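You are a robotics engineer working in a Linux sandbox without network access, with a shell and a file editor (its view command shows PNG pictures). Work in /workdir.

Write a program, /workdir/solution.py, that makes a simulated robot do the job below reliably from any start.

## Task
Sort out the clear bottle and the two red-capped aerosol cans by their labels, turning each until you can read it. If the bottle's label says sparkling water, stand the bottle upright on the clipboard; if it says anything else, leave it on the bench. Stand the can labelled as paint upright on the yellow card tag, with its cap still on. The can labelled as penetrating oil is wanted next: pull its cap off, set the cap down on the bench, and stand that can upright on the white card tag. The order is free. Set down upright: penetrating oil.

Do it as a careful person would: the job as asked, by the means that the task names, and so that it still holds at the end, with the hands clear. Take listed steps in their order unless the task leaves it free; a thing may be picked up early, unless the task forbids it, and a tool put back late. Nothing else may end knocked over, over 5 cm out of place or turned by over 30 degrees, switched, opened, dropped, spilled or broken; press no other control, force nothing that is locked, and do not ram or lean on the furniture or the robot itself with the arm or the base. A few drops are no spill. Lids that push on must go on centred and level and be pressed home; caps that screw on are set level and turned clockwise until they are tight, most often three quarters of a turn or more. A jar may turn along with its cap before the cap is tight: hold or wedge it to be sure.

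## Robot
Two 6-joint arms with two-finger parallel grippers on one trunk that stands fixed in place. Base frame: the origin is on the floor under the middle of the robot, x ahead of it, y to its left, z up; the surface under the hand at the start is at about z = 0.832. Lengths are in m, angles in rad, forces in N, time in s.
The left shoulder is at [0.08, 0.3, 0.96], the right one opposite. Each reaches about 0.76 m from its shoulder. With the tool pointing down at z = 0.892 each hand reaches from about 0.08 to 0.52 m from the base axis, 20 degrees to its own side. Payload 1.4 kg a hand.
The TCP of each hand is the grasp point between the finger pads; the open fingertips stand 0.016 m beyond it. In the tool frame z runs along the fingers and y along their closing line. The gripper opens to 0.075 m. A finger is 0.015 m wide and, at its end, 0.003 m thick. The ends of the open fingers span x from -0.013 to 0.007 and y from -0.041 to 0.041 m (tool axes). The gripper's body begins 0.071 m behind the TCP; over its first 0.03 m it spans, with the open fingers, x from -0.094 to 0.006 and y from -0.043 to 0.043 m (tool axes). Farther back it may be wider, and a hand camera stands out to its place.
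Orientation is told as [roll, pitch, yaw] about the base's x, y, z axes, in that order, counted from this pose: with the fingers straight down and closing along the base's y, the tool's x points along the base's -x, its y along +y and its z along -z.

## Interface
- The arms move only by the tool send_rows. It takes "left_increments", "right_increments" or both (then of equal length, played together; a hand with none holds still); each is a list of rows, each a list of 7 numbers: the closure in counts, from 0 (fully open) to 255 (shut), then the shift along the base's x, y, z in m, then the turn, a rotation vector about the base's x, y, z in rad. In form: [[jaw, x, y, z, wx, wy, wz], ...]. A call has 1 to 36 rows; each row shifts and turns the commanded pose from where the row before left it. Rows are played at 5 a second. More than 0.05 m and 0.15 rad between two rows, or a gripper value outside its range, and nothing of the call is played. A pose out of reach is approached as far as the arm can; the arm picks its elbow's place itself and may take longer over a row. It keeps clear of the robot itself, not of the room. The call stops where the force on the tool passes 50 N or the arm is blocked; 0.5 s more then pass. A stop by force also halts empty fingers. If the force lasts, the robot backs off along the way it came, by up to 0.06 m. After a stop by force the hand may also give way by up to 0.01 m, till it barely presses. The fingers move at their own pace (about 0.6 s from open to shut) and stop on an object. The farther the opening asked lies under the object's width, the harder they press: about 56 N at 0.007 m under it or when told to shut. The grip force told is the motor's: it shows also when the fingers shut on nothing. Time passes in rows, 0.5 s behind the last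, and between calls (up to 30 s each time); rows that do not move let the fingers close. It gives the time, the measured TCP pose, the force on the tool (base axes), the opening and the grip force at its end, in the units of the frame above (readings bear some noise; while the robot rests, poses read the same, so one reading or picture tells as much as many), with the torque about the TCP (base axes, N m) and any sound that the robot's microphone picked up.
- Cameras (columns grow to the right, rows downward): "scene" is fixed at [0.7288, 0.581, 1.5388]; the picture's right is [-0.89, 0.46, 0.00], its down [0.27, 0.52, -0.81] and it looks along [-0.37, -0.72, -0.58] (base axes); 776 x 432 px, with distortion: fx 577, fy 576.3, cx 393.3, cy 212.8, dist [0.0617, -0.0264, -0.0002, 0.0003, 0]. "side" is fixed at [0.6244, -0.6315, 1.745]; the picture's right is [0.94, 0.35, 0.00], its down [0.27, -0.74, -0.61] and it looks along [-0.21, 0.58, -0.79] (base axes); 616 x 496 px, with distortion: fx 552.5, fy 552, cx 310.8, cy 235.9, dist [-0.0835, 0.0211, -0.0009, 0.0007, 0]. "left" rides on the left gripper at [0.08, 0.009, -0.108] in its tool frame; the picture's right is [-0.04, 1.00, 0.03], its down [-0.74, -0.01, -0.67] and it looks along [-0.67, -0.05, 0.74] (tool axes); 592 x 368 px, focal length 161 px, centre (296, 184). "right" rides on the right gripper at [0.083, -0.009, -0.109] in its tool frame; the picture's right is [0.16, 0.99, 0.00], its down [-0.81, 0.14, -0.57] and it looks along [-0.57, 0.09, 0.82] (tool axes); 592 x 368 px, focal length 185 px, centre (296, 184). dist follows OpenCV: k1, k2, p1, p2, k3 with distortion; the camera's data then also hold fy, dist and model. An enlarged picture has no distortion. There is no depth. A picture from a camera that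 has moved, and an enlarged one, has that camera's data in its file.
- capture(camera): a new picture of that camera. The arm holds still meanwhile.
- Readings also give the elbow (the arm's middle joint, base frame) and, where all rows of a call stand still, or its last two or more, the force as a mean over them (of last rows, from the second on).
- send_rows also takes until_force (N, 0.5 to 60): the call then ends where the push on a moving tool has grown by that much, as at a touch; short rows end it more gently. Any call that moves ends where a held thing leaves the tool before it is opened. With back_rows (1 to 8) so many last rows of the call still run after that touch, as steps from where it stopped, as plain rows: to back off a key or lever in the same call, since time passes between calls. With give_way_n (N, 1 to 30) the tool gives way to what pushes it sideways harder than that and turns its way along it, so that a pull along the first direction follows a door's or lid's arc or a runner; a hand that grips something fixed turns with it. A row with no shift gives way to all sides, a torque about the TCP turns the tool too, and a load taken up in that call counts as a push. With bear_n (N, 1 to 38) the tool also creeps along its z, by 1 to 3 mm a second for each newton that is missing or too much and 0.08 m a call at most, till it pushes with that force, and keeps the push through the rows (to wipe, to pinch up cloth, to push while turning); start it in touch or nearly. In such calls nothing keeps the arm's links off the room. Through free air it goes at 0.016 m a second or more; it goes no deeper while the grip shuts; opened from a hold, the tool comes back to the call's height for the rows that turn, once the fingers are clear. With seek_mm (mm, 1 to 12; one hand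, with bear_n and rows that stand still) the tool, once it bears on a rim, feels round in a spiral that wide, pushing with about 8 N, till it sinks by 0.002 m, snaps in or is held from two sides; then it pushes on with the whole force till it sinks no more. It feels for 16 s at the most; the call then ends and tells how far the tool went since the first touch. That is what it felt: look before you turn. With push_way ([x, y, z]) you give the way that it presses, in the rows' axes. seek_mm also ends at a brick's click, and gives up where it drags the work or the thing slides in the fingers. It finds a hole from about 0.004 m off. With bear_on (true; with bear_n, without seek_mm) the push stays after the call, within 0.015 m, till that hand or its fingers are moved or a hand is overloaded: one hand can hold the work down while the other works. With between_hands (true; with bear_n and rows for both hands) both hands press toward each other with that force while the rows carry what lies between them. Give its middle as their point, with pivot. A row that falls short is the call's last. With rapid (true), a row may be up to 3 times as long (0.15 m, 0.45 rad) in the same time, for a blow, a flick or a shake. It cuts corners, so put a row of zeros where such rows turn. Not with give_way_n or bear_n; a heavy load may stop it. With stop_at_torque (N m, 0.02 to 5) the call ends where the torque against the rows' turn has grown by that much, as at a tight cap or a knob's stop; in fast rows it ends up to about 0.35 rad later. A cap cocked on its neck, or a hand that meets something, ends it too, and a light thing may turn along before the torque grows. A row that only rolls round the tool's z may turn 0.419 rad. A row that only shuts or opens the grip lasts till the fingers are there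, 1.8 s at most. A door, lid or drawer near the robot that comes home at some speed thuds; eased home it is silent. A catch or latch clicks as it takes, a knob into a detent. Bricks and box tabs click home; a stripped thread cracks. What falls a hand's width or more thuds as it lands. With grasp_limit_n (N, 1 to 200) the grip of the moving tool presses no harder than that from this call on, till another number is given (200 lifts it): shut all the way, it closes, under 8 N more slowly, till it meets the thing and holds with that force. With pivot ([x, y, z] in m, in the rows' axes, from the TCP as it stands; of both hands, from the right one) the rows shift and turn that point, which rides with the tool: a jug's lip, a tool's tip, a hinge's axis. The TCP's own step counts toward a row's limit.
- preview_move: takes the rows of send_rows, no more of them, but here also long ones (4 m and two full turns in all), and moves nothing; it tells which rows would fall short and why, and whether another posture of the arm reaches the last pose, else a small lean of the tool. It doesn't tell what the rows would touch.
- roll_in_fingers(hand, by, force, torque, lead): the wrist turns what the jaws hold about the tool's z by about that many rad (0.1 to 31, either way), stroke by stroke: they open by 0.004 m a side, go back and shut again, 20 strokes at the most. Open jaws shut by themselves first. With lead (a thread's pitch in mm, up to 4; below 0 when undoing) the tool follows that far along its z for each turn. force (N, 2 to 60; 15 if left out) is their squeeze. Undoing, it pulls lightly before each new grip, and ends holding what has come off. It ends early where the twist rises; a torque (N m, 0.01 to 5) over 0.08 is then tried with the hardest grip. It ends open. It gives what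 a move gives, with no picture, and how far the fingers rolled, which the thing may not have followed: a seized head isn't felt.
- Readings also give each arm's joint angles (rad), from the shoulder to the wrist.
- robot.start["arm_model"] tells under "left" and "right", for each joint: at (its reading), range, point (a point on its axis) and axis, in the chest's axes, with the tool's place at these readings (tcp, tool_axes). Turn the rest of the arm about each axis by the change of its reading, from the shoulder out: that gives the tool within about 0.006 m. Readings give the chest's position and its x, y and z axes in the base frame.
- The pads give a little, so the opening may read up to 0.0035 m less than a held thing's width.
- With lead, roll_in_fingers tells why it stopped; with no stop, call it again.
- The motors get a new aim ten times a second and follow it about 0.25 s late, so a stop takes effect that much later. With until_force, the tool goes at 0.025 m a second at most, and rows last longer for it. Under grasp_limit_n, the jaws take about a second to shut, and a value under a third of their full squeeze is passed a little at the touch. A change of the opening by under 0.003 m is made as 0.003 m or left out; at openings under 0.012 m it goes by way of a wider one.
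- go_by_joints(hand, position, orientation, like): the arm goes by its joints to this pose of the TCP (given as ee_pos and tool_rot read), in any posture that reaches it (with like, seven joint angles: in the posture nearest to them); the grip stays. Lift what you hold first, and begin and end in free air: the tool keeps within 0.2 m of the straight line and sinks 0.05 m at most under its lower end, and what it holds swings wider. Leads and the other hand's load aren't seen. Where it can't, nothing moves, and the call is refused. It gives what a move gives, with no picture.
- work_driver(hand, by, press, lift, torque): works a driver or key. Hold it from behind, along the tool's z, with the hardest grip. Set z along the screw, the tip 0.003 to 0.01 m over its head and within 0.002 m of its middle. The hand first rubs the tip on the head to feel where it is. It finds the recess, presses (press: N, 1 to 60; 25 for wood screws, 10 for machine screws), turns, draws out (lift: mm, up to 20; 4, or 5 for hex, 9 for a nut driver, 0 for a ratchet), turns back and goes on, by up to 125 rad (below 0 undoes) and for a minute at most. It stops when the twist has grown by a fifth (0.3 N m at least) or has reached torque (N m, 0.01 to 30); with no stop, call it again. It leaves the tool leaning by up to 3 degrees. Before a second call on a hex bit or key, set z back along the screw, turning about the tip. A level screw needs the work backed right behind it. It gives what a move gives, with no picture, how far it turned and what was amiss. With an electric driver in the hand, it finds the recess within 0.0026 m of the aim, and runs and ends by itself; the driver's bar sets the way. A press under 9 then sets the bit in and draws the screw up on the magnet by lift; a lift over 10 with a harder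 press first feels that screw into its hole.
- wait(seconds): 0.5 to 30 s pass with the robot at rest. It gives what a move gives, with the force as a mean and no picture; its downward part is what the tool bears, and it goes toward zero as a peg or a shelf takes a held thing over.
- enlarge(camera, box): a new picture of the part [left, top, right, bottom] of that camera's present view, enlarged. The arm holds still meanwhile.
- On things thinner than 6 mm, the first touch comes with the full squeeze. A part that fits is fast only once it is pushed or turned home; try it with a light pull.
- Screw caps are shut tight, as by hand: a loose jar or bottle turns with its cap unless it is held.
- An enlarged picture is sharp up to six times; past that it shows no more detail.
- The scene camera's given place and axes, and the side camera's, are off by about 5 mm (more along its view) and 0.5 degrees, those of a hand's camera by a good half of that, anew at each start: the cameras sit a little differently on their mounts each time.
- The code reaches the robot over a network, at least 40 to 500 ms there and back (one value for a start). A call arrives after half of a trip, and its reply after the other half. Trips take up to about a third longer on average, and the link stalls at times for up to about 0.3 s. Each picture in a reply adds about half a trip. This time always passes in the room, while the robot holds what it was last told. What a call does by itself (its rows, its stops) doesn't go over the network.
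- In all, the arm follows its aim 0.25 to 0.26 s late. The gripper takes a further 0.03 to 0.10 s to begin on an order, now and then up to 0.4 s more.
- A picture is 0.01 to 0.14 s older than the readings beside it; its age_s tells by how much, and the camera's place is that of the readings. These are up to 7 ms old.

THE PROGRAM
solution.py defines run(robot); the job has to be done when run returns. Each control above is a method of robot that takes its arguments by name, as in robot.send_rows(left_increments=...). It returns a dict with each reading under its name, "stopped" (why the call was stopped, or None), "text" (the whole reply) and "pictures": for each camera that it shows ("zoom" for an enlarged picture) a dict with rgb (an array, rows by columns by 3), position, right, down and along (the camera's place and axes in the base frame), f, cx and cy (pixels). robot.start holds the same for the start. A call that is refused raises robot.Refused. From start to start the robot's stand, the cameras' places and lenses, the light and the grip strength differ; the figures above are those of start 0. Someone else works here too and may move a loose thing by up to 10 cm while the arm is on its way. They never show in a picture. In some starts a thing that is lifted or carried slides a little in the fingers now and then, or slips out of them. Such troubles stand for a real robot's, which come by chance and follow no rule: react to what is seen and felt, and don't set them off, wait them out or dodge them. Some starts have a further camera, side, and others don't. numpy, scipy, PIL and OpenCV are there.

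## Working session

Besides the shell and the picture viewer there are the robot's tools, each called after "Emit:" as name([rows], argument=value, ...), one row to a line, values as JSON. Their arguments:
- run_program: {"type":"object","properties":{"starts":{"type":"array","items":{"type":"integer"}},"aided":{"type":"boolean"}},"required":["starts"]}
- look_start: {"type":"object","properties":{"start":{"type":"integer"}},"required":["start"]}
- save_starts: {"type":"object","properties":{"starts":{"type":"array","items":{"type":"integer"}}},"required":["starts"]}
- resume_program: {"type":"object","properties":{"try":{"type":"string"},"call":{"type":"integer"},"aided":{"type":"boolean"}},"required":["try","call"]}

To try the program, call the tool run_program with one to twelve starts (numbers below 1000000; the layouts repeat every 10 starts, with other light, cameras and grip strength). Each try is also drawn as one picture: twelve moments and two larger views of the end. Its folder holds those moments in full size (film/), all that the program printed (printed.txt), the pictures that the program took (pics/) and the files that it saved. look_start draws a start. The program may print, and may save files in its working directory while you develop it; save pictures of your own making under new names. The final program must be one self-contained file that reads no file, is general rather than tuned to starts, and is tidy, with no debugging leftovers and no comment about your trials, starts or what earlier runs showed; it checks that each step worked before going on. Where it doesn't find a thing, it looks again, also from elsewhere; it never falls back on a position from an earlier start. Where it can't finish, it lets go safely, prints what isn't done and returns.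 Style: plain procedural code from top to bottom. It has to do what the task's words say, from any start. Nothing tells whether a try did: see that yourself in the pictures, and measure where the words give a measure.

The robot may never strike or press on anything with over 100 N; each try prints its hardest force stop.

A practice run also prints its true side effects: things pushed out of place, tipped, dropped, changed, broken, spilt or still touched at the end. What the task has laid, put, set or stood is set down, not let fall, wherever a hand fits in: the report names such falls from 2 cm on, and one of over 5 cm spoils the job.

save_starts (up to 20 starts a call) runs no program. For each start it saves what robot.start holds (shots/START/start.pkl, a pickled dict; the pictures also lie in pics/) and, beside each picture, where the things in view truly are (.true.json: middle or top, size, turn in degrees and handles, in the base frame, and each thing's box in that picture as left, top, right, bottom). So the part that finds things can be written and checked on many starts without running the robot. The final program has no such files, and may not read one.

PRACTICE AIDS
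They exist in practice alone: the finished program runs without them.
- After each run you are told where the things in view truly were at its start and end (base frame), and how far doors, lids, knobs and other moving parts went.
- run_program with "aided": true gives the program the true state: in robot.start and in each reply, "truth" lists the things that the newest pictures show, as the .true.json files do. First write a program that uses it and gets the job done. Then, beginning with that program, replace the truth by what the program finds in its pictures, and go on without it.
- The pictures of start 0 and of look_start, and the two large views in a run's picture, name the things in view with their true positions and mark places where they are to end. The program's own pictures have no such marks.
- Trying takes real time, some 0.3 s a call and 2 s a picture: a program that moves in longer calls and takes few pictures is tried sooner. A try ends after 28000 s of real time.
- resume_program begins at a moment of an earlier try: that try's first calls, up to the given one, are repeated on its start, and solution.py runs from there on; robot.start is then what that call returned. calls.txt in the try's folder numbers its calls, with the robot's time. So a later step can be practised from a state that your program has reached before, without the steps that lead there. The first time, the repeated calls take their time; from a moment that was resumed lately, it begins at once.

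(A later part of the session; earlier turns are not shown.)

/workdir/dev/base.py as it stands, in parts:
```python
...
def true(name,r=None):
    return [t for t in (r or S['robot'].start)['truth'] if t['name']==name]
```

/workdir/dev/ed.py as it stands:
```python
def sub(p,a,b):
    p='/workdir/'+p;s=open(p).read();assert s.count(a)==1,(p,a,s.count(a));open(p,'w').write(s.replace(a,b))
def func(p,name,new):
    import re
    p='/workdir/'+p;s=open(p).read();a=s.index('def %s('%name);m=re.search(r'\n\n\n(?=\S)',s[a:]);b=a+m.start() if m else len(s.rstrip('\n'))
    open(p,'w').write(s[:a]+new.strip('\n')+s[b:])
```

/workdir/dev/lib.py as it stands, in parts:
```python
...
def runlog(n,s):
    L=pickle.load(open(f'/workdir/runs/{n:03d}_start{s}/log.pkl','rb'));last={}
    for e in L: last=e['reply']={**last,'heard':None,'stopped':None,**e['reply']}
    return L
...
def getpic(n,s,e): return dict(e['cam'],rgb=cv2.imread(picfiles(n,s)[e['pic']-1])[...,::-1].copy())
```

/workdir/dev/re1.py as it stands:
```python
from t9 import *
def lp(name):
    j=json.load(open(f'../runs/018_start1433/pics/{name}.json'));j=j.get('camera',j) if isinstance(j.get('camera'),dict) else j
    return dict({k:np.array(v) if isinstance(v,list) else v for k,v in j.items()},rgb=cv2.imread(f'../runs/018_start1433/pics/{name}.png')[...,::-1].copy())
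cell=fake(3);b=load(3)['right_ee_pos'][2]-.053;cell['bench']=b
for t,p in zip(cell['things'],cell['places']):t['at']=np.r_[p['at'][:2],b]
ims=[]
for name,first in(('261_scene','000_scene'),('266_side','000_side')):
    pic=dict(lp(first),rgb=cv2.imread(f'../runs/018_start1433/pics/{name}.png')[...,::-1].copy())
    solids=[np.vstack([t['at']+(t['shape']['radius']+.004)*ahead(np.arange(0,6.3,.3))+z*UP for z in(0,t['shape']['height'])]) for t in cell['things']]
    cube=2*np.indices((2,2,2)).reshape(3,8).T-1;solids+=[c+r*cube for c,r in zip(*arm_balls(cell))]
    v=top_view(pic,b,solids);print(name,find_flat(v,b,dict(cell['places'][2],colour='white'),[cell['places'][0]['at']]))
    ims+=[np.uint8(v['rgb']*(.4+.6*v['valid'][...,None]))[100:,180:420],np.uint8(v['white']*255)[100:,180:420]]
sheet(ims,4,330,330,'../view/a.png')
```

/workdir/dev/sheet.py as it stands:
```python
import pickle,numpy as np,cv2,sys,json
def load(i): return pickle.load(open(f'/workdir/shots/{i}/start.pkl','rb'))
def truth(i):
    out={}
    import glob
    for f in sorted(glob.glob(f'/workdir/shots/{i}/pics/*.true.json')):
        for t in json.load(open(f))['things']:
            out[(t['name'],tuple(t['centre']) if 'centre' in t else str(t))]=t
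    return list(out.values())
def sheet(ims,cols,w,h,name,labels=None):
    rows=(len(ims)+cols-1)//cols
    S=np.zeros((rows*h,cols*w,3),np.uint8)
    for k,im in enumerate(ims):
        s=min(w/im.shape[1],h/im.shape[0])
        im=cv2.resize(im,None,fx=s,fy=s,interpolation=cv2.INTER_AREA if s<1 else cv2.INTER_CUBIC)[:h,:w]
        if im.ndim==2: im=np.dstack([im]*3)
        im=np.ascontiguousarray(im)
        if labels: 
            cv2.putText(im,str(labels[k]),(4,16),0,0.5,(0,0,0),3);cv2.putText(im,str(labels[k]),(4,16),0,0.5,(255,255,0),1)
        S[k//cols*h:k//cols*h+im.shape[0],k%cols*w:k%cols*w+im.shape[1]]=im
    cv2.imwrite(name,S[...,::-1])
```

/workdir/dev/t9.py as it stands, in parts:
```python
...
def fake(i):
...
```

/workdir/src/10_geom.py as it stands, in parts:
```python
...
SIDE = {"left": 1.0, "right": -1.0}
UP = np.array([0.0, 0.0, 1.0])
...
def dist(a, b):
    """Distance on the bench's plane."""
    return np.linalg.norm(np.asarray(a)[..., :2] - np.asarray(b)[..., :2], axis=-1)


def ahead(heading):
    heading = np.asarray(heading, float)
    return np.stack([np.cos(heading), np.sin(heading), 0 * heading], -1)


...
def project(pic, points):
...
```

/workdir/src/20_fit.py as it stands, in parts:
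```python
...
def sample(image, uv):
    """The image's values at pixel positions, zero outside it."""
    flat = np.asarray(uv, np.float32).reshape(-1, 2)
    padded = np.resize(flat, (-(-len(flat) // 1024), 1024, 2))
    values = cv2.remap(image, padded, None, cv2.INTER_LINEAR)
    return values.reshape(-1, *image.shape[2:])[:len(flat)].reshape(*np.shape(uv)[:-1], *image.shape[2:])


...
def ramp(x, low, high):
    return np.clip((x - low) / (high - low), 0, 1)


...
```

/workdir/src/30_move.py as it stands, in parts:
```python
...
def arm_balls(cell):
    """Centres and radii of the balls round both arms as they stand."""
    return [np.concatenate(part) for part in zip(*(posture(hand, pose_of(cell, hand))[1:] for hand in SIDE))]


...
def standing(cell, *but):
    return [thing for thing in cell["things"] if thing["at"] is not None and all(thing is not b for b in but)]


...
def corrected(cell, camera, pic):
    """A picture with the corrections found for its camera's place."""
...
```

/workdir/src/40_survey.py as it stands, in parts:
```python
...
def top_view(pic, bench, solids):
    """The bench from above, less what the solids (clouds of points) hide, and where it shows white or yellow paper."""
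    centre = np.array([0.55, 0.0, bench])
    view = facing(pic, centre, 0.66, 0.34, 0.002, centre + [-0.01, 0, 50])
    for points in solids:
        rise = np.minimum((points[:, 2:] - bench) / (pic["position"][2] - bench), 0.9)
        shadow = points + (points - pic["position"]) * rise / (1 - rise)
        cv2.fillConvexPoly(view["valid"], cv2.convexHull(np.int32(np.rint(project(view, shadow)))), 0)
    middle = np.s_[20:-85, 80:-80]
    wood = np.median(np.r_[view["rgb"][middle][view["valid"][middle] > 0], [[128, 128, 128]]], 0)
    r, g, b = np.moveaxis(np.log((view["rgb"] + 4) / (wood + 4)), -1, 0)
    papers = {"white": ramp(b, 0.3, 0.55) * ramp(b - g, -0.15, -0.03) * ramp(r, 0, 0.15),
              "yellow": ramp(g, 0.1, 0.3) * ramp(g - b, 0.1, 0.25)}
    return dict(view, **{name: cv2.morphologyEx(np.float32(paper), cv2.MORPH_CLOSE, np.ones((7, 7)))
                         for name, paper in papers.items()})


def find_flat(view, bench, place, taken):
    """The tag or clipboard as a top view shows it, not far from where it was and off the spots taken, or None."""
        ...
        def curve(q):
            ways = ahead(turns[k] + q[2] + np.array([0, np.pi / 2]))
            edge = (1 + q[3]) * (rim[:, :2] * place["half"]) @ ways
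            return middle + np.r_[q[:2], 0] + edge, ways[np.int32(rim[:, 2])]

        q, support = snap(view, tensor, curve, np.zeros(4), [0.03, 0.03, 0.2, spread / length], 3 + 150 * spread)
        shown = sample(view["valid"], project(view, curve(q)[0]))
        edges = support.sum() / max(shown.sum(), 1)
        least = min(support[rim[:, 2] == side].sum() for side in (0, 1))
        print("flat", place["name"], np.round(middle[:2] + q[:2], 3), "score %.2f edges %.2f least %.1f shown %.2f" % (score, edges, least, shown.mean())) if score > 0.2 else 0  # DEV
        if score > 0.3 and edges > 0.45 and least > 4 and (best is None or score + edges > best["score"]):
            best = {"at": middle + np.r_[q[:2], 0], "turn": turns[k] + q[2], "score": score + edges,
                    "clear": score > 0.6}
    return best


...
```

View /workdir/view/a.png

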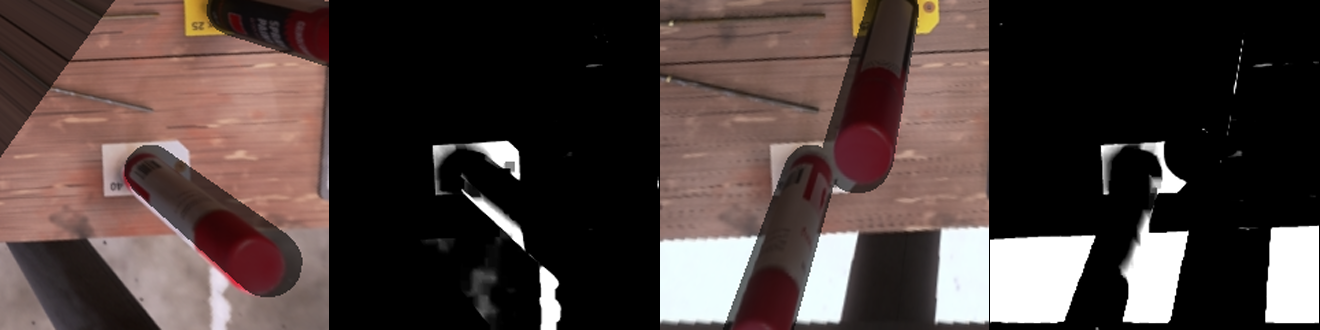

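```bash
cd /workdir/dev; python3 - <<'E'
from ed import *
sub('src/40_survey.py','''    """The bench from above, less what the solids (clouds of points) hide, and where it shows white or yellow paper."""''','''    """The bench from above, less what the solids (clouds of points) hide, and where it shows wood and paper."""''')
sub('src/40_survey.py','''    papers = {"white": ramp(b, 0.3, 0.55) * ramp(b - g, -0.15, -0.03) * ramp(r, 0, 0.15),
              "yellow": ramp(g, 0.1, 0.3) * ramp(g - b, 0.1, 0.25)}
    return dict(view, **{name: cv2.morphologyEx(np.float32(paper), cv2.MORPH_CLOSE, np.ones((7, 7)))
                         for name, paper in papers.items()})
''','''    kinds = {"white": ramp(b, 0.3, 0.55) * ramp(b - g, -0.15, -0.03) * ramp(r, 0, 0.15),
             "yellow": ramp(g, 0.1, 0.3) * ramp(g - b, 0.1, 0.25),
             "wood": ramp(np.abs(r - g), 0.22, 0.14) * ramp(np.abs(g - b), 0.25, 0.15) * ramp(g, -0.9, -0.6)}
    return dict(view, **{name: cv2.morphologyEx(np.float32(kind), cv2.MORPH_CLOSE, np.ones((7, 7)))
                         for name, kind in kinds.items()})


def share_of(view, kind, points):
    """The share of that kind of surface at those of the points that the top view shows."""
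    uv = project(view, points)
    shown = sample(view["valid"], uv)
    return np.sum(shown * sample(view[kind], uv)) / max(shown.sum(), 0.15 * shown.size)


def has_left(view, place, now):
    """Tells whether bare wood shows where the place lay and, by a new sighting, lies no more."""
    ways_then, ways_now = [ahead(state["turn"] + np.array([0, np.pi / 2])) for state in (place, now)]
    points = place["at"] + (np.mgrid[-0.9:0.9:19j, -0.9:0.9:19j].reshape(2, -1).T * place["half"]) @ ways_then
    uncovered = points[np.any(np.abs((points - now["at"]) @ ways_now.T) > place["half"], 1)]
    return len(uncovered) == 0 or share_of(view, "wood", uncovered) > 0.55
''')
sub('src/40_survey.py','''        print("flat", place["name"], np.round(middle[:2] + q[:2], 3), "score %.2f edges %.2f least %.1f shown %.2f" % (score, edges, least, shown.mean())) if score > 0.2 else 0  # DEV
        if score > 0.3 and edges > 0.45 and least > 4 and (best is None or score + edges > best["score"]):
            best = {"at": middle + np.r_[q[:2], 0], "turn": turns[k] + q[2], "score": score + edges,
                    "clear": score > 0.6}
''','''        wood = share_of(view, "wood", np.vstack([curve(q + [0, 0, 0, out / width])[0] for out in (0.012, 0.024)]))
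        now = {"at": middle + np.r_[q[:2], 0], "turn": turns[k] + q[2], "score": score + edges + wood,
               "clear": score > 0.6}
        print("flat", place["name"], np.round(middle[:2] + q[:2], 3), "score %.2f edges %.2f least %.1f shown %.2f wood %.2f" % (score, edges, least, shown.mean(), wood)) if score > 0.2 else 0  # DEV
        if (score > 0.3 and edges > 0.45 and least > 4 and wood > 0.45 and (best is None or now["score"] > best["score"])
                and (place["at"] is None or dist(place["at"], now["at"]) < 0.04 or has_left(view, place, now))):
            best = now
''')
E
cat > fl.py <<'E'
# all candidates for places without prior, true and false, over logged runs
import lib
from t9 import *
from multiprocessing import Pool
def one(a):
    n,s=a;L=runlog(n,s);true={k:p for k,p in zip(('clipboard','yellow tag','white tag'),fake(s%10)['places'])};out=[];left=[]
    W=[e for e in L if e['name']=='capture' and 'scan' in e['stack']]
    first=[e for e in L if 'read_labels' in e['stack']][0]['cell'];last=L[-1]['cell']
    S=[e for e in W if 'survey' in e['stack'] and 'find_all' not in e['stack']]
    pick=[(e,first) for e in W[:4]]+[(e,L[min(e['n']+8,len(L)-1)]['cell']) for c in('scene','side') for e in [x for x in S if x['args']['camera']==c][-3:][::2]]
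    for e,c in pick:
        cell=dict(c,reply=e['reply']);cam=e['args']['camera'];pic=getpic(n,s,e);b=cell['bench']
        if cam in SIDE: pic=corrected(dict(cell,seat={cam:np.zeros(3)}),cam,pic) if np.any(cell['offset'][cam]) else pic
        solids=[np.vstack([t['at']+(t['shape']['radius']+.004)*ahead(np.arange(0,6.3,.3))+z*UP for z in(0,t['shape']['height'])]) for t in standing(cell)]
        cube=2*np.indices((2,2,2)).reshape(3,8).T-1
        if cam not in SIDE: solids+=[c+r*cube for c,r in zip(*arm_balls(cell))]
        v=top_view(pic,b,solids)
        for p in cell['places']:
            got=[];lib.print=lambda *a:got.append(a)
            find_flat(v,b,dict(p,at=None),[o['at'] for o in cell['places'] if o is not p and o['colour']==p['colour']])
            for g in got:
                f=[float(x) for x in g[3].split()[1::2]];out.append((s,e['n'],cam,p['name'],float(dist(g[2],true[p['name']]['at'])),*f,*map(float,g[2])))
            ways=ahead(p['turn']+np.array([0,np.pi/2]));pts=p['at']+(np.mgrid[-.9:.9:19j,-.9:.9:19j].reshape(2,-1).T*p['half'])@ways
            left.append((s,cam,p['name'],float(share_of(v,'wood',pts))))
    return out,left
R=[(16,s) for s in range(70,80)]+[(10,s) for s in(50,52,53,55,56,57)]+[(15,s) for s in(63,66,67,68)]+[(17,s) for s in(80,83,84,86,88)]+[(11,s) for s in(58,59,62)]+[(13,61),(13,65),(14,60),(14,64)]
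r=Pool(4).map(one,R);pickle.dump(r,open('fl.pkl','wb'))
E
cat > fl2.py <<'E'
import pickle,numpy as np
np.set_printoptions(precision=2,linewidth=200)
r=pickle.load(open('fl.pkl','rb'));O=[o for a,_ in r for o in a if o[5]>.3 and o[6]>.45 and o[7]>4];LF=[l for _,a in r for l in a]
for name in('white tag','yellow tag','clipboard'):
  for cams in(('scene','side'),('left','right')):
    T=[o for o in O if o[3]==name and o[2] in cams and o[4]<.04];F=[o for o in O if o[3]==name and o[2] in cams and o[4]>.09]
    print(name,cams[0],'true',len(T),np.sort([o[9] for o in T])[:7],'false',len(F),np.sort([o[9] for o in F])[-7:],'wood on place',np.sort([l[3] for l in LF if l[2]==name and l[1] in cams])[-4:])
print([(o[0],o[2],o[3][0],o[5],o[6],o[9],o[10:]) for o in O if o[4]>.09 and o[9]>.45][:14])
E
time python3 fl.py; python3 fl2.py; python3 re1.py
```

```text
white tag scene true 128 [0.85 0.91 0.94 0.95 0.95 0.95 0.95] false 8 [0.48 0.48 0.49 0.5  0.53 0.54 0.57] wood on place [1. 1. 1. 1.]
white tag left true 64 [0.96 0.98 0.99 0.99 0.99 0.99 0.99] false 7 [0.94 0.95 0.98 1.   1.   1.   1.  ] wood on place [0.25 0.32 0.34 0.37]
yellow tag scene true 148 [0.96 0.96 0.96 0.96 0.96 0.96 0.97] false 0 [] wood on place [0.13 0.16 0.16 0.19]
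yellow tag left true 54 [0.87 0.87 0.9  0.91 0.93 0.93 0.94] false 1 [0.77] wood on place [0.12 0.18 0.22 0.61]
clipboard scene true 223 [0.63 0.65 0.67 0.69 0.71 0.77 0.78] false 8 [0.43 0.74 0.75 0.82 0.82 0.84 0.85] wood on place [0.26 0.49 0.5  0.52]
clipboard left true 74 [0.66 0.73 0.79 0.79 0.79 0.81 0.87] false 3 [0.74 0.78 0.78] wood on place [0.13 0.17 0.17 0.25]
[(71, 'right', 'c', 0.53, 0.5, 0.78, (0.577, -0.313)), (73, 'left', 'w', 0.42, 0.6, 0.95, (0.7, -0.23)), (73, 'left', 'y', 0.75, 0.51, 0.77, (0.802, 0.557)), (77, 'scene', 'c', 0.59, 0.7, 0.74, (0.562, -0.35)), (77, 'scene', 'w', 0.38, 0.6, 0.53, (0.25, 0.046)), (77, 'scene', 'c', 0.59, 0.69, 0.75, (0.562, -0.35)), (77, 'scene', 'w', 0.38, 0.59, 0.54, (0.25, 0.043)), (53, 'left', 'w', 0.4, 0.54, 0.94, (0.695, -0.232)), (53, 'scene', 'c', 0.38, 0.62, 0.82, (0.212, 0.646)), (53, 'scene', 'c', 0.39, 0.62, 0.82, (0.212, 0.646)), (56, 'left', 'w', 0.39, 0.64, 1.0, (0.691, -0.162)), (63, 'left', 'w', 0.39, 0.61, 1.0, (0.727, -0.258)), (66, 'left', 'w', 0.35, 0.56, 1.0, (0.688, -0.153)), (83, 'left', 'w', 0.51, 0.51, 0.98, (0.703, -0.228))]
261_scene None
flat w [0.3 0.1] score 0.83 edges 0.63 least 16.3 shown 0.64 wood 0.37
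266_side None
real	1m9.929s
user	2m16.190s
sys	0m2.419s
```

```bash
cd /workdir; ls; ls dev src runs | head -150; wc -l src/*; cat dev/mk.sh
```

```text
__pycache__
dev
pics
runs
shots
solution.py
src
start0
view
dev:
base.py
cu.py
e1.py
e2.py
e3.py
e4.py
ed.py
final_v1.py
fits.pkl
fl.pkl
fl.py
fl2.py
fx.pkl
hs.py
lib.py
mk.sh
nm.py
ov.py
re1.py
seat.py
seat2.py
sheet.py
t1.py
t10.py
t11.py
t12.py
t2.py
t3.py
t4.py
t5.py
t6.py
t7.py
t8.py
t9.py
tl.py
trace.py
uc.py
x_drop.py
x_look.py
x_moved.py
x_noside.py

runs:
002_start0
002_start14
002_start18
002_start4
002_start8
003_start14
004_start20
004_start21
004_start23
004_start26
004_start28
004_start29
005_start22
006_start30
006_start33
007_start41
007_start42
007_start44
007_start45
007_start46
007_start47
007_start48
007_start49
008_start51
008_start54
009_start50
009_start51
009_start53
009_start54
009_start56
010_start50
010_start52
010_start53
010_start55
010_start56
010_start57
011_start58
011_start59
011_start62
012_start58
013_start58
013_start61
013_start65
014_start58
014_start60
014_start64
014_start65
015_start63
015_start66
015_start67
015_start68
016_start70
016_start71
016_start72
016_start73
016_start74
016_start75
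016_start76
016_start77
016_start78
016_start79
017_start80
017_start83
017_start84
017_start86
017_start88
018_start1100
018_start1211
018_start1322
018_start1433
018_start1544
018_start1655
018_start1766
018_start1877
018_start1988
018_start2099

src:
10_geom.py
20_fit.py
30_move.py
40_survey.py
50_label.py
60_plan.py
70_handle.py
80_job.py
  138 src/10_geom.py
  210 src/20_fit.py
  179 src/30_move.py
  215 src/40_survey.py
   77 src/50_label.py
  192 src/60_plan.py
  198 src/70_handle.py
  180 src/80_job.py
 1389 total
#!/bin/bash
cd /workdir
if [ "$1" = final ]; then cat src/*.py | grep -v '# DEV$' > solution.py; else cat src/*.py $@ dev/trace.py > solution.py; fi
python3 -m py_compile solution.py && wc -l solution.py
```

```bash
cd /workdir; cat src/10_geom.py src/20_fit.py src/30_move.py
```

```text
import cv2
import numpy as np
from scipy import ndimage
from scipy.spatial.transform import Rotation

SIDE = {"left": 1.0, "right": -1.0}
UP = np.array([0.0, 0.0, 1.0])
FINGERS_DOWN = np.diag([-1.0, 1.0, -1.0])

# The arm: place of the first joint, link lengths (m), the forearm's kink (rad), joints two to six (N m / rad).
MOUNT_X, MOUNT_Y, SHOULDER_OUT, SHOULDER_Z = 0.06, 0.3, 0.02, 0.96
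UPPER_ARM, FOREARM, WRIST_LINK, HAND_LENGTH, TCP_OFFSET, KINK = 0.264, 0.2522, 0.0741, 0.1661, 0.0442, 0.24
JOINT_STIFFNESS = (80, 80, 10, 10, 10)
STAND_FRONT, STAND_TOP = 0.16, 0.9
# Balls (x, y, z, radius in the tool frame) that cover the open hand and, last, its camera.
HAND_BALLS = np.array(
    [[x, s * y, z, r] for s in (1, -1) for x, y, z, r in (
        (-0.003, 0.039, 0.010, 0.008), (-0.010, 0.040, -0.012, 0.013), (-0.012, 0.044, -0.038, 0.016),
        (-0.006, 0.050, -0.063, 0.015), (-0.045, 0.046, -0.060, 0.018), (-0.085, 0.046, -0.065, 0.013),
        (-0.020, 0.025, -0.090, 0.026), (-0.070, 0.025, -0.090, 0.026))]
    + [[-0.044, 0, -0.125, 0.035], [-0.044, 0, -0.166, 0.042], [0.03, 0, -0.112, 0.015], [0.085, 0, -0.114, 0.025]])


# ---------------------------------------------------------------- geometry
# A pose is [x, y, z, heading, dip]: the fingers point along heading, dip below the horizon and close level.

def unit(v):
    return v / np.maximum(np.linalg.norm(v, axis=-1, keepdims=True), 1e-12)


def dist(a, b):
    """Distance on the bench's plane."""
    return np.linalg.norm(np.asarray(a)[..., :2] - np.asarray(b)[..., :2], axis=-1)


def ahead(heading):
    heading = np.asarray(heading, float)
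    return np.stack([np.cos(heading), np.sin(heading), 0 * heading], -1)


def bearing(v):
    return np.arctan2(v[..., 1], v[..., 0])


def wrap(angle):
    return (angle + np.pi) % (2 * np.pi) - np.pi


def turned(rotvec):
    return Rotation.from_rotvec(rotvec).as_matrix()


def turn_between(rot_from, rot_to):
    return Rotation.from_matrix(rot_to @ rot_from.T).as_rotvec()


def pose_at(pos, heading, dip):
    return np.stack(np.broadcast_arrays(*np.moveaxis(np.asarray(pos, float), -1, 0), heading, dip), -1)


def shifted(pose, back=0.0, up=0.0):
    return pose + pose_at(np.asarray(up)[..., None] * UP - back * ahead(pose[..., 3]), 0, 0)


def axes_of(pose):
    way = ahead(pose[..., 3])
    along = way * np.cos(pose[..., 4:]) - UP * np.sin(pose[..., 4:])
    across = np.cross(UP, way)
    return np.stack([np.cross(across, along), across, along], -1)


def mount(hand):
    return np.array([MOUNT_X, SIDE[hand] * MOUNT_Y, SHOULDER_Z])


def skeleton(hand, pos, rot):
    """For tool poses: the angle left to the nearest joint limit, and point and axis of joints two to six."""
    along = rot[..., 2]
    wrist = pos - TCP_OFFSET * rot[..., 0] - HAND_LENGTH * along
    out = ahead(bearing(wrist - mount(hand)))
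    across = np.cross(UP, out)
    sideways = np.sum(along * across, -1)
    link = unit(along - sideways[..., None] * across)
    knuckle = wrist - WRIST_LINK * link
    shoulder = mount(hand) + SHOULDER_OUT * out
    far, high = np.sum((knuckle - shoulder) * out, -1), knuckle[..., 2] - SHOULDER_Z
    span = np.hypot(far, high)
    bend = np.arccos(np.clip((span ** 2 - UPPER_ARM ** 2 - FOREARM ** 2) / (2 * UPPER_ARM * FOREARM), -1, 1))
    lean = np.arctan2(far, high) - np.arctan2(FOREARM * np.sin(bend), UPPER_ARM + FOREARM * np.cos(bend))
    nod = wrap(np.arctan2(np.sum(link * out, -1), link[..., 2]) - lean - bend - KINK)
    crown = np.cross(link, across)
    roll = np.arccos(np.clip(-np.sum(crown * rot[..., 0], -1), -1, 1))
    slack = np.min([bend - 0.35, 3.05 - KINK - bend, lean + 1.2, 1.53 - np.abs(nod), 2.05 - roll,
                    1.4 - np.abs(np.arcsin(np.clip(sideways, -1, 1))), 1.5 - np.abs(bearing(out))], axis=0)
    elbow = shoulder + UPPER_ARM * (np.sin(lean)[..., None] * out + np.cos(lean)[..., None] * UP)
    return slack, [(shoulder, across), (elbow, across), (knuckle, across), (wrist, crown), (wrist, along)]


def posture(hand, poses):
    """For poses: the angle left to the nearest joint limit, and centres and radii of balls round hand and forearm."""
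    pos, rot = poses[..., :3], axes_of(poses)
    slack, (_, (elbow, _), (knuckle, _), (wrist, crown), _) = skeleton(hand, pos, rot)
    arm = np.stack([wrist + 0.06 * crown] + [knuckle + t * (elbow - knuckle) for t in (0, 0.25, 0.5, 0.75, 1)], -2)
    centres = np.concatenate([pos[..., None, :] + HAND_BALLS[:, :3] @ np.swapaxes(rot, -1, -2), arm], -2)
    return slack, centres, np.r_[HAND_BALLS[:, 3], 0.042, 0.052, 0.045, 0.045, 0.045, 0.065]


def strained(hand, pos, rot, load):
    """The aim at which the soft joints hold the tool at pos and rot while it bears a downward load (N)."""
    aim = pos
    for (point, axis), stiffness in zip(skeleton(hand, pos, rot)[1][::-1], JOINT_STIFFNESS[::-1]):
        turn = turned(axis * (axis @ np.cross(pos - point, load * UP)) / stiffness)
        aim, rot = point + turn @ (aim - point), turn @ rot
    return aim, rot


def clearance(centres, radii, things):
    """The least gap between the balls and the standing things."""
    least = np.full(centres.shape[:-2], 1.0)
    for thing in things:
        beside = dist(centres, thing["at"]) - thing["shape"]["radius"]
        above = centres[..., 2] - thing["at"][2] - thing["shape"]["height"]
        apart = np.where(above > 0, np.hypot(np.maximum(beside, 0), above), beside)
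        least = np.minimum(least, np.min(apart - radii, -1))
    return least


def project(pic, points):
    ray = np.asarray(points, float) - pic["position"]
    depth = np.maximum(ray @ pic["along"], 1e-3)
    x, y = ray @ pic["right"] / depth, ray @ pic["down"] / depth
    if "dist" in pic:
        k1, k2, p1, p2, k3 = pic["dist"]
        r2 = np.minimum(x * x + y * y, 1.5)
        gain = 1 + r2 * (k1 + r2 * (k2 + r2 * k3))
        x, y = (x * gain + 2 * p1 * x * y + p2 * (r2 + 2 * x * x),
                y * gain + 2 * p2 * x * y + p1 * (r2 + 2 * y * y))
    return np.stack([pic["cx"] - 0.5 + pic["f"] * x, pic["cy"] - 0.5 + pic.get("fy", pic["f"]) * y], -1)


# ---------------------------------------------------------------- fitting outlines to pictures
# A shape has walls (radius, z, radius, z), rings (radius, z; the last is its top), a coloured patch (radius, z, z),
# the score from which a fit is sure, and the height (m) and force (N) at which it is gripped.

def can_shape(seam, height):
    """An aerosol can whose cap reaches from seam to height; under "bare" and "cap" are the two parts alone."""
    body, base, cap = (0.0323, 0.008, 0.0323, seam - 0.012), (0.0323, 0.005), height - seam
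    bare = {"radius": 0.033, "height": seam + 0.032, "colour": "red", "patch": (0.0323, seam, height), "sure": 0.42,
            "walls": [body], "rings": [base, (0.0323, seam - 0.003), (0.0165, seam + 0.019), (0.0075, seam + 0.032)],
            "capped": False, "grip": 0.8 * seam, "squeeze": 50}
    loose_cap = dict(bare, capped=True, height=cap, patch=(0.0323, 0, cap), squeeze=30,
                     walls=[(0.0324, 0.004, 0.032, cap - 0.006)], rings=[(0.0325, 0), (0.0315, cap - 0.002)])
    return dict(bare, capped=True, bare=bare, cap=loose_cap, height=height,
                walls=[body, (0.0324, seam + 0.004, 0.032, height - 0.006)],
                rings=[base, (0.0325, seam), (0.0315, height - 0.002)])


SHORT_CAN, TALL_CAN = can_shape(0.130, 0.175), can_shape(0.147, 0.198)
BOTTLE = {"radius": 0.032, "height": 0.216, "colour": "yellow", "patch": (0.0155, 0.200, 0.216), "sure": 0.38,
          "walls": [(0.031, 0.014, 0.031, 0.060), (0.032, 0.066, 0.032, 0.111), (0.0157, 0.203, 0.0157, 0.213)],
          "rings": [(0.028, 0.002), (0.032, 0.0645), (0.032, 0.113), (0.0157, 0.199), (0.015, 0.2155)],
          "capped": True, "grip": 0.11, "squeeze": 20}
FLASK = {"radius": 0.045, "height": 0.265, "colour": "blue", "patch": (0.038, 0.01, 0.18), "sure": 0.3,
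         "walls": [(0.038, 0.012, 0.038, 0.175), (0.036, 0.195, 0.034, 0.255)],
         "rings": [(0.038, 0.008), (0.037, 0.187), (0.032, 0.263)], "capped": True}


def sample(image, uv):
    """The image's values at pixel positions, zero outside it."""
    flat = np.asarray(uv, np.float32).reshape(-1, 2)
    padded = np.resize(flat, (-(-len(flat) // 1024), 1024, 2))
    values = cv2.remap(image, padded, None, cv2.INTER_LINEAR)
    return values.reshape(-1, *image.shape[2:])[:len(flat)].reshape(*np.shape(uv)[:-1], *image.shape[2:])


def inside(pic, uv, border=1):
    height, width = pic["rgb"].shape[:2]
    return np.all((uv >= border) & (uv <= np.array([width, height]) - 1 - border), -1)


def ramp(x, low, high):
    return np.clip((x - low) / (high - low), 0, 1)


def colour_map(rgb, colour):
    """How surely each pixel has that colour, from 0 to 1."""
    r, g, b = np.moveaxis(rgb.astype(np.float32) + 4, -1, 0)
    if colour == "red":
        return ramp(1 - g / r, 0.5, 0.66) * ramp(1 - b / r, 0.25, 0.4) * ramp(r, 40, 70)
    if colour == "yellow":
        return ramp(1 - b / g, 0.3, 0.48) * ramp(g / r, 0.6, 0.72) * ramp(r / g, 0.7, 0.85) * ramp(g, 70, 120)
    return ramp(1 - r / b, 0.2, 0.4) * ramp(1 - g / b, 0.1, 0.22) * ramp(b, 35, 60)


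def facing(pic, centre, half_width, half_height, pixel, eye=None):
    """The picture redrawn upright on the plane through centre that faces the eye, at a given pixel size (m)."""
    eye = pic["position"] if eye is None else eye
    along = unit(centre - eye)
    right = unit(np.cross(along, UP))
    down = np.cross(along, right)
    cols, rows = int(half_width / pixel), int(half_height / pixel)
    u, v = np.meshgrid(np.arange(-cols, cols + 1), np.arange(-rows, rows + 1))
    uv = project(pic, centre + pixel * (u[..., None] * right + v[..., None] * down))
    shrink = np.linalg.norm(uv[rows, cols + 1] - uv[rows, cols])
    rgb = cv2.GaussianBlur(pic["rgb"].astype(np.float32), (0, 0), max(0.4 * shrink, 0.3))
    return {"rgb": cv2.remap(rgb, uv.astype(np.float32), None, cv2.INTER_LINEAR, borderMode=cv2.BORDER_REPLICATE),
            "valid": inside(pic, uv).astype(np.float32), "position": eye, "right": right, "down": down,
            "along": along, "f": np.linalg.norm(centre - eye) / pixel, "cx": cols + 0.5, "cy": rows + 0.5}


def outline(shape, eye, step=0.004):
    """Points and tangents of the edges that a round thing shows to an eye, in its own frame."""
    facing_eye, far = bearing(eye), np.hypot(eye[0], eye[1])
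    points, tangents = [], []
    for r0, z0, r1, z1 in shape["walls"]:
        t = np.linspace(0, 1, max(5, int((z1 - z0) / step)))[:, None]
        for side in (1, -1):
            out = ahead(facing_eye + side * np.arccos(min(r0 / far, 1)))
            low, high = r0 * out + z0 * UP, r1 * out + z1 * UP
            points.append(low + t * (high - low))
            tangents.append(unit(high - low) + 0 * t)
    for r, z in shape["rings"]:
        whole = z == shape["rings"][-1][1] and eye[2] > z
        half = 0.96 * np.pi if whole else 0.8 * np.arccos(min(r / far, 1))
        angle = facing_eye + np.linspace(-half, half, max(7, int(1.5 * half * r / step)))
        points.append(r * ahead(angle) + z * UP)
        tangents.append(ahead(angle + np.pi / 2))
    return np.concatenate(points), np.concatenate(tangents)


def normals_in(pic, points, tangents):
    uv = project(pic, points)
    return uv, unit(project(pic, points + 0.001 * tangents) - uv) @ np.array([[0.0, 1.0], [-1.0, 0.0]])


def edge_tensor(pic):
    """The colour gradient's second moments at each pixel."""
    rgb = cv2.GaussianBlur(22 * np.sqrt(pic["rgb"].astype(np.float32) + 8), (0, 0), 1.0)
    gx, gy = cv2.Sobel(rgb, -1, 1, 0, scale=0.125), cv2.Sobel(rgb, -1, 0, 1, scale=0.125)
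    tensor = np.stack([np.mean(gx * gx, -1), np.mean(gx * gy, -1), np.mean(gy * gy, -1)], -1)
    return tensor * pic["valid"][..., None]


def edge_strength(tensor, normal):
    """How clearly an edge runs square to the normal, from 0 to 1."""
    nx, ny = normal[..., 0], normal[..., 1]
    across = tensor[..., 0] * nx * nx + 2 * tensor[..., 1] * nx * ny + tensor[..., 2] * ny * ny
    lengthwise = tensor[..., 0] + tensor[..., 2] - across
    slope = np.sqrt(np.maximum(across - 3 * lengthwise, 0))
    return slope / (slope + 5)


def snap(pic, tensor, curve, guess, leeway, reach=5.0):
    """Adjusts the parameters of curve until it lies on the picture's edges. Gives them and the edges' support."""
    guess, leeway = np.array(guess, float), np.asarray(leeway, float)
    offsets = np.arange(-2.5 * reach, 2.5 * reach + 0.1, 0.5)
    for spreads in (np.geomspace(reach, 1.5, 8), np.geomspace(2.0, 1.0, 6)):
        uv, normal = normals_in(pic, *curve(guess))
        slopes = np.stack([np.sum((project(pic, curve(guess + 0.01 * nudge)[0]) - uv) * normal, -1) / 0.01
                           for nudge in np.diag(leeway)], -1)
        edges = edge_strength(sample(tensor, uv[:, None] + offsets[:, None] * normal[:, None]), normal[:, None])
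        peaks = edges * ((edges >= np.roll(edges, 1, 1)) & (edges >= np.roll(edges, -1, 1)))
        change = np.zeros(len(guess))
        for spread in spreads:
            near = np.exp(-0.5 * ((offsets - (slopes @ change)[:, None]) / spread) ** 2)
            pull = peaks ** 3 * near
            total = pull.sum(1) + 1e-9
            weight = total / (total + 0.06) / spread ** 2
            change = np.linalg.solve(slopes.T * weight @ slopes + 4 * np.eye(len(guess)),
                                     slopes.T @ (weight * (pull @ offsets) / total) - 4 * guess / leeway)
        guess += change * leeway
    return guess, np.max(peaks * near, 1)


def patch_points(shape, eye):
    """Points on a thing's coloured part, and points just around that part as the eye sees it."""
    r, low, high = shape["patch"]
    front = bearing(eye)[..., None]
    on = [r * ahead(front + np.linspace(-0.9, 0.9, 5)) + (low + t * (high - low)) * UP for t in (0.2, 0.5, 0.8)]
    around = [(r + 0.008) * ahead(front + np.array([-np.pi / 2, np.pi / 2])) + z * UP
              for z in np.linspace(low, high, 4)]
    behind = np.where(eye[..., 2:] > high, front + np.pi, front)
    on.append(0.8 * r * ahead(behind + np.linspace(-1.2, 1.2, 7)) + (high - 0.002) * UP)
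    around.append(r * ahead(behind + np.linspace(-0.9, 0.9, 6)) + (high + 0.011) * UP)
    return np.concatenate(on, -2), np.concatenate(around, -2)


def fit_round(pic, shape, foot, shift, depth, lean, axis=UP):
    """Finds a round thing within shift (across the view), depth (along it) and lean (rad) of where it's expected."""
    half = shape["height"] / 2
    centre = foot + half * axis
    view = facing(pic, centre, 1.3 * shape["radius"] + shift + 0.02, 1.4 * half + shift + 0.025, 0.0005)
    tensor = edge_tensor(view)
    frame = turned(np.cross(UP, axis))
    ways = np.stack([view["right"], view["down"], view["along"]])
    hinges = np.stack([np.cross(UP, view["right"]), view["right"]])

    def placed(q):
        rot = turned(q[3:] @ hinges) @ frame
        return centre + q[:3] @ ways - half * rot[:, 2], rot

    def curve(q):
        base, rot = placed(q)
        return base + points @ rot.T, tangents @ rot.T

    def colour_pixels(q):
        base, rot = placed(q)
        return [project(view, base + part @ rot.T) for part in patch_points(shape, (pic["position"] - base) @ rot)]

    points, tangents = outline(shape, (pic["position"] - foot) @ frame)
    colour = cv2.GaussianBlur(colour_map(view["rgb"], shape["colour"]) * view["valid"], (0, 0), 1.5)
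    span, tint = int(shift / 0.002) + 1, 0.1 if shape["capped"] else -0.1
    layers = [cv2.dilate(edge_strength(tensor, ahead(k * np.pi / 16).astype(np.float32)), np.ones((5, 5)))
              for k in range(16)] + [colour]
    layers = np.stack([cv2.GaussianBlur(layer, (0, 0), 1.5)[::4, ::4] for layer in layers])
    windows = np.lib.stride_tricks.sliding_window_view(np.pad(layers, ((0, 0), (span, span), (span, span))),
                                                       (2 * span + 1, 2 * span + 1), (1, 2))

    def mean_when_shifted(layer, uv):
        u, v = np.clip(np.rint(uv / 4).astype(int), 0, np.array(layers.shape[:0:-1]) - 1).T
        return windows[layer, v, u].mean(0)

    tries = []
    depth_step = 0.025 * np.linalg.norm(centre - pic["position"])
    for away in depth_step * np.arange(-int(depth / depth_step), int(depth / depth_step) + 1):
        for tilt in 0.03 * np.arange(-int(lean / 0.03), int(lean / 0.03) + 1):
            q = np.array([0, 0, away, tilt, 0])
            uv, normal = normals_in(view, *curve(q))
            on, around = colour_pixels(q)
            score = (mean_when_shifted(np.rint(bearing(normal) * 16 / np.pi).astype(int) % 16, uv)
                     + 1.5 * tint * (mean_when_shifted(16, on) - mean_when_shifted(16, around)))
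            row, col = np.unravel_index(np.argmax(score), score.shape)
            q[:2] = 0.002 * (np.array([col, row]) - span) * (1 + 0.025 * away / depth_step)
            tries.append((score.max(), q))
    best = None
    for _, q in sorted(tries, key=lambda item: -item[0])[:5]:
        for reach in (4.0, 2.0):
            base, rot = placed(q)
            points, tangents = outline(shape, (pic["position"] - base) @ rot)
            q, support = snap(view, tensor, curve, q, [shift, shift, depth, lean, lean], reach)
        base, rot = placed(q)
        seen = sample(view["valid"], project(view, curve(q)[0]))
        on, around = [sample(colour, uv).mean() for uv in colour_pixels(q)]
        fit = {"foot": base, "axis": rot[:, 2], "colour": on, "seen": seen.mean(),
               "score": support.sum() / max(seen.sum(), 0.6 * len(seen)) + tint * (on - around)}
        if best is None or fit["score"] > best["score"]:
            best = fit
    return best


# ---------------------------------------------------------------- moving the hands and taking pictures

OPEN, SHUT = 0, 255
CROSSING = 0.25
# Outline of one open finger as the hand's camera sees it (tool frame).
FINGER_EDGES = [[(0.0007, 0.0375, 0.015), (-0.0064, 0.0375, 0.0171), (-0.0112, 0.0375, 0.0148),
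                 (-0.0159, 0.0375, 0.0115), (-0.024, 0.0375, 0.006)],
                [(0.006, 0.0403, 0.0106), (0.006, 0.0422, -0.0005), (0.006, 0.0443, -0.0116),
                 (0.006, 0.0468, -0.0191), (0.006, 0.0523, -0.032), (0.006, 0.0579, -0.045)],
                [(0.006, 0.0377, 0.0152), (0.006, 0.0389, 0.0152)]]


def reading(cell, hand):
    reply = cell["reply"]
    return (np.array(reply[hand + "_ee_pos"]),
            Rotation.from_euler("xyz", reply[hand + "_tool_rot"]).as_matrix() @ FINGERS_DOWN)


def tool(cell, hand):
    """The tool's pose: its reading, corrected by what the hand's camera has shown."""
    pos, rot = reading(cell, hand)
    return pos + cell["offset"][hand], rot @ cell["trim"][hand]


def pose_of(cell, hand):
    pos, rot = tool(cell, hand)
    return pose_at(pos, bearing(np.cross(rot[:, 1], UP)), np.arctan2(-rot[2, 2], -rot[2, 0]))


def arm_balls(cell):
    """Centres and radii of the balls round both arms as they stand."""
    return [np.concatenate(part) for part in zip(*(posture(hand, pose_of(cell, hand))[1:] for hand in SIDE))]


def gap(cell, hand):
    return cell["reply"][hand + "_finger_gap"]


def play(cell, rows, **options):
    """Plays rows of shifts and turns, given by hand. A call that is stopped raises RuntimeError once all is still."""
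    reply = cell["reply"] = cell["robot"].send_rows(**options, **{
        hand + "_increments": [[cell["jaw"][hand], *map(float, row)] for row in rows[hand]] for hand in rows})
    if reply["stopped"]:
        cell["reply"] = cell["robot"].wait(seconds=0.5)
        cell["load"].update({hand: 0 for hand in SIDE if hand in rows or hand + " hand" in reply["stopped"]})
        raise RuntimeError(reply["stopped"])


def rows_to(cell, hand, pose, load, speed):
    """Rows for a straight, softly begun and ended move (None: stay), at whose end the arm allows for that load."""
    pos, rot = reading(cell, hand)
    shift = turn = np.zeros(3)
    if pose is not None:
        shift, turn = pose[:3] - cell["offset"][hand] - pos, turn_between(rot @ cell["trim"][hand], axes_of(pose))
    borne, cell["load"][hand] = cell["load"][hand], load
    seconds = max(np.linalg.norm(shift) / speed, 0.3 * np.linalg.norm(turn) / speed, abs(load - borne) / 6)
    count = min(int(5 * seconds) + 2, 36)
    shares = np.r_[0, np.arange(0.5, count - 1), count - 1] / (count - 1)
    aims = [strained(hand, pos + s * shift, turned(s * turn) @ rot, borne + s * (load - borne)) for s in shares]
    return [np.r_[b[0] - a[0], turn_between(a[1], b[1])] for a, b in zip(aims, aims[1:])]


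def move(cell, hand, pose, speed=0.15):
    play(cell, {hand: rows_to(cell, hand, pose, cell["load"][hand], speed)})


def bear(cell, **loads):
    """The named hands take up these downward loads (N; below 0 they press down) where they stand."""
    rows = {hand: rows_to(cell, hand, None, load, 0.1) for hand, load in loads.items()}
    count = max(map(len, rows.values()))
    play(cell, {hand: rows[hand] + [np.zeros(6)] * (count - len(rows[hand])) for hand in rows})


def set_jaws(cell, hand, jaw, **options):
    cell["jaw"][hand] = jaw
    play(cell, {hand: np.zeros((4, 6))}, **options)


def overhead(cell, hand, poses, level=CROSSING):
    """The poses raised till no part of the hand is below level, with the wrist less bent where it needs that."""
    best, bent = None, poses[..., 3] - bearing(poses[..., :3] - mount(hand))
    for steepest, ease in ((np.pi, 0), (0.9, 0), (0.55, 0), (0.55, 0.2)):
        high = pose_at(poses[..., :3], poses[..., 3] - ease * bent, np.minimum(poses[..., 4], steepest))
        lowest = high[..., 2] + np.min(axes_of(high)[..., 2, :] @ HAND_BALLS[:, :3].T - HAND_BALLS[:, 3], -1)
        high = shifted(high, up=np.maximum(cell["bench"] + level - lowest, 0))
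        best = high if best is None else np.where(posture(hand, best)[0][..., None] > 0.15, best, high)
    return best


def named(cell, name):
    return next(item for item in cell["things"] + cell["places"] if item["name"] == name)


def containers(cell):
    return [thing for thing in cell["things"] if "labels" in thing]


def standing(cell, *but):
    return [thing for thing in cell["things"] if thing["at"] is not None and all(thing is not b for b in but)]


def travel(cell, hand, pose):
    """Takes the hand up, across above all that stands on the bench, and down to a pose. Local corrections lapse."""
    cell["offset"][hand], cell["trim"][hand] = np.zeros(3), np.eye(3)
    ends = np.array([pose_of(cell, hand), pose])
    for level in (CROSSING, CROSSING + 0.06):
        high = overhead(cell, hand, ends, level)
        if clearance(*posture(hand, np.linspace(*high, 20))[1:], standing(cell)).min() > 0.025:
            break
    if high[0, 2] > ends[0, 2] + 0.01:
        move(cell, hand, high[0])
    move(cell, hand, high[1], 0.18)
    if high[1, 2] > pose[2] + 0.001:
        move(cell, hand, pose, 0.12)


def park(cell, hand):
    pose = np.array([0.24, 0.27 * SIDE[hand], cell["bench"] + 0.29, -0.25 * SIDE[hand], 0.9])
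    if np.linalg.norm(reading(cell, hand)[0] - pose[:3]) > 0.04:
        travel(cell, hand, pose)


def corrected(cell, camera, pic):
    """A picture with the corrections found for its camera's place."""
    if camera not in SIDE:
        return dict(pic, position=pic["position"] + cell["offset"][camera])
    (read_pos, read_rot), (pos, rot) = reading(cell, camera), tool(cell, camera)
    twist = rot @ read_rot.T
    return dict(pic, position=pos + twist @ (pic["position"] - read_pos) + rot @ cell["seat"][camera],
                **{key: twist @ pic[key] for key in ("right", "down", "along")})


def lens(cell, camera):
    """The camera's data as it stands now, without a new picture."""
    pic = cell["robot"].start["pictures"][camera]
    if camera in SIDE:
        (start_pos, start_rot), (pos, rot) = reading({"reply": cell["robot"].start}, camera), reading(cell, camera)
        twist = rot @ start_rot.T
        pic = dict(pic, position=pos + twist @ (pic["position"] - start_pos),
                   **{key: twist @ pic[key] for key in ("right", "down", "along")})
    return corrected(cell, camera, pic)


def picture(cell, camera):
    return corrected(cell, camera, cell["robot"].capture(camera=camera)["pictures"][camera])


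def close_up(cell, camera, foot, radius, low, high):
    """An enlarged picture of an upright cylinder, or None where that is out of view."""
    view = lens(cell, camera)
    uv = project(view, [foot + radius * ahead(k * np.pi / 4) + z * UP for k in range(8) for z in (low, high)])
    first, last = np.maximum(uv.min(0), 0), np.minimum(uv.max(0), view["rgb"].shape[1::-1])
    if np.any(last - first < 12):
        return None
    reply = cell["robot"].enlarge(camera=camera, box=[int(v) for v in (*first, *last)])
    return corrected(cell, camera, reply["pictures"]["zoom"])


def camera_seat(pic, pos, rot, images):
    """From images of the open fingers: how far the camera sits off its told place, and the weaker finger's support."""
    corners = [np.array(edge) * [1, side, 1] for side in (1, -1) for edge in FINGER_EDGES]
    pieces = [(a + t * (b - a), unit(b - a)) for edge in corners for a, b in zip(edge, edge[1:])
              for t in (0.125, 0.375, 0.625, 0.875)]
    points, tangents = np.moveaxis(np.array(pieces), 1, 0) @ rot.T
    views = [facing(dict(pic, rgb=image), pos, 0.09, 0.06, 0.0005) for image in images]
    view, tensor = views[0], np.mean([edge_tensor(view) for view in views], 0)
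    ways = np.stack([view["right"], view["down"], view["along"]])

    def curve(q):
        return pos + points - (q @ ways)[..., None, :], tangents

    steps = np.arange(-0.011, 0.0111, 0.001)
    guesses = np.stack(np.meshgrid(steps, steps, 2 * steps), -1).reshape(-1, 3)
    uv, normal = normals_in(view, *curve(guesses))
    match = edge_strength(sample(tensor, uv), normal).reshape(len(guesses), 2, -1).mean(2).prod(1)
    q, support = snap(view, tensor, curve, guesses[np.argmax(match)], [0.006, 0.006, 0.012], 2.0)
    return q @ ways @ rot, support.reshape(2, -1).mean(1).min()
```

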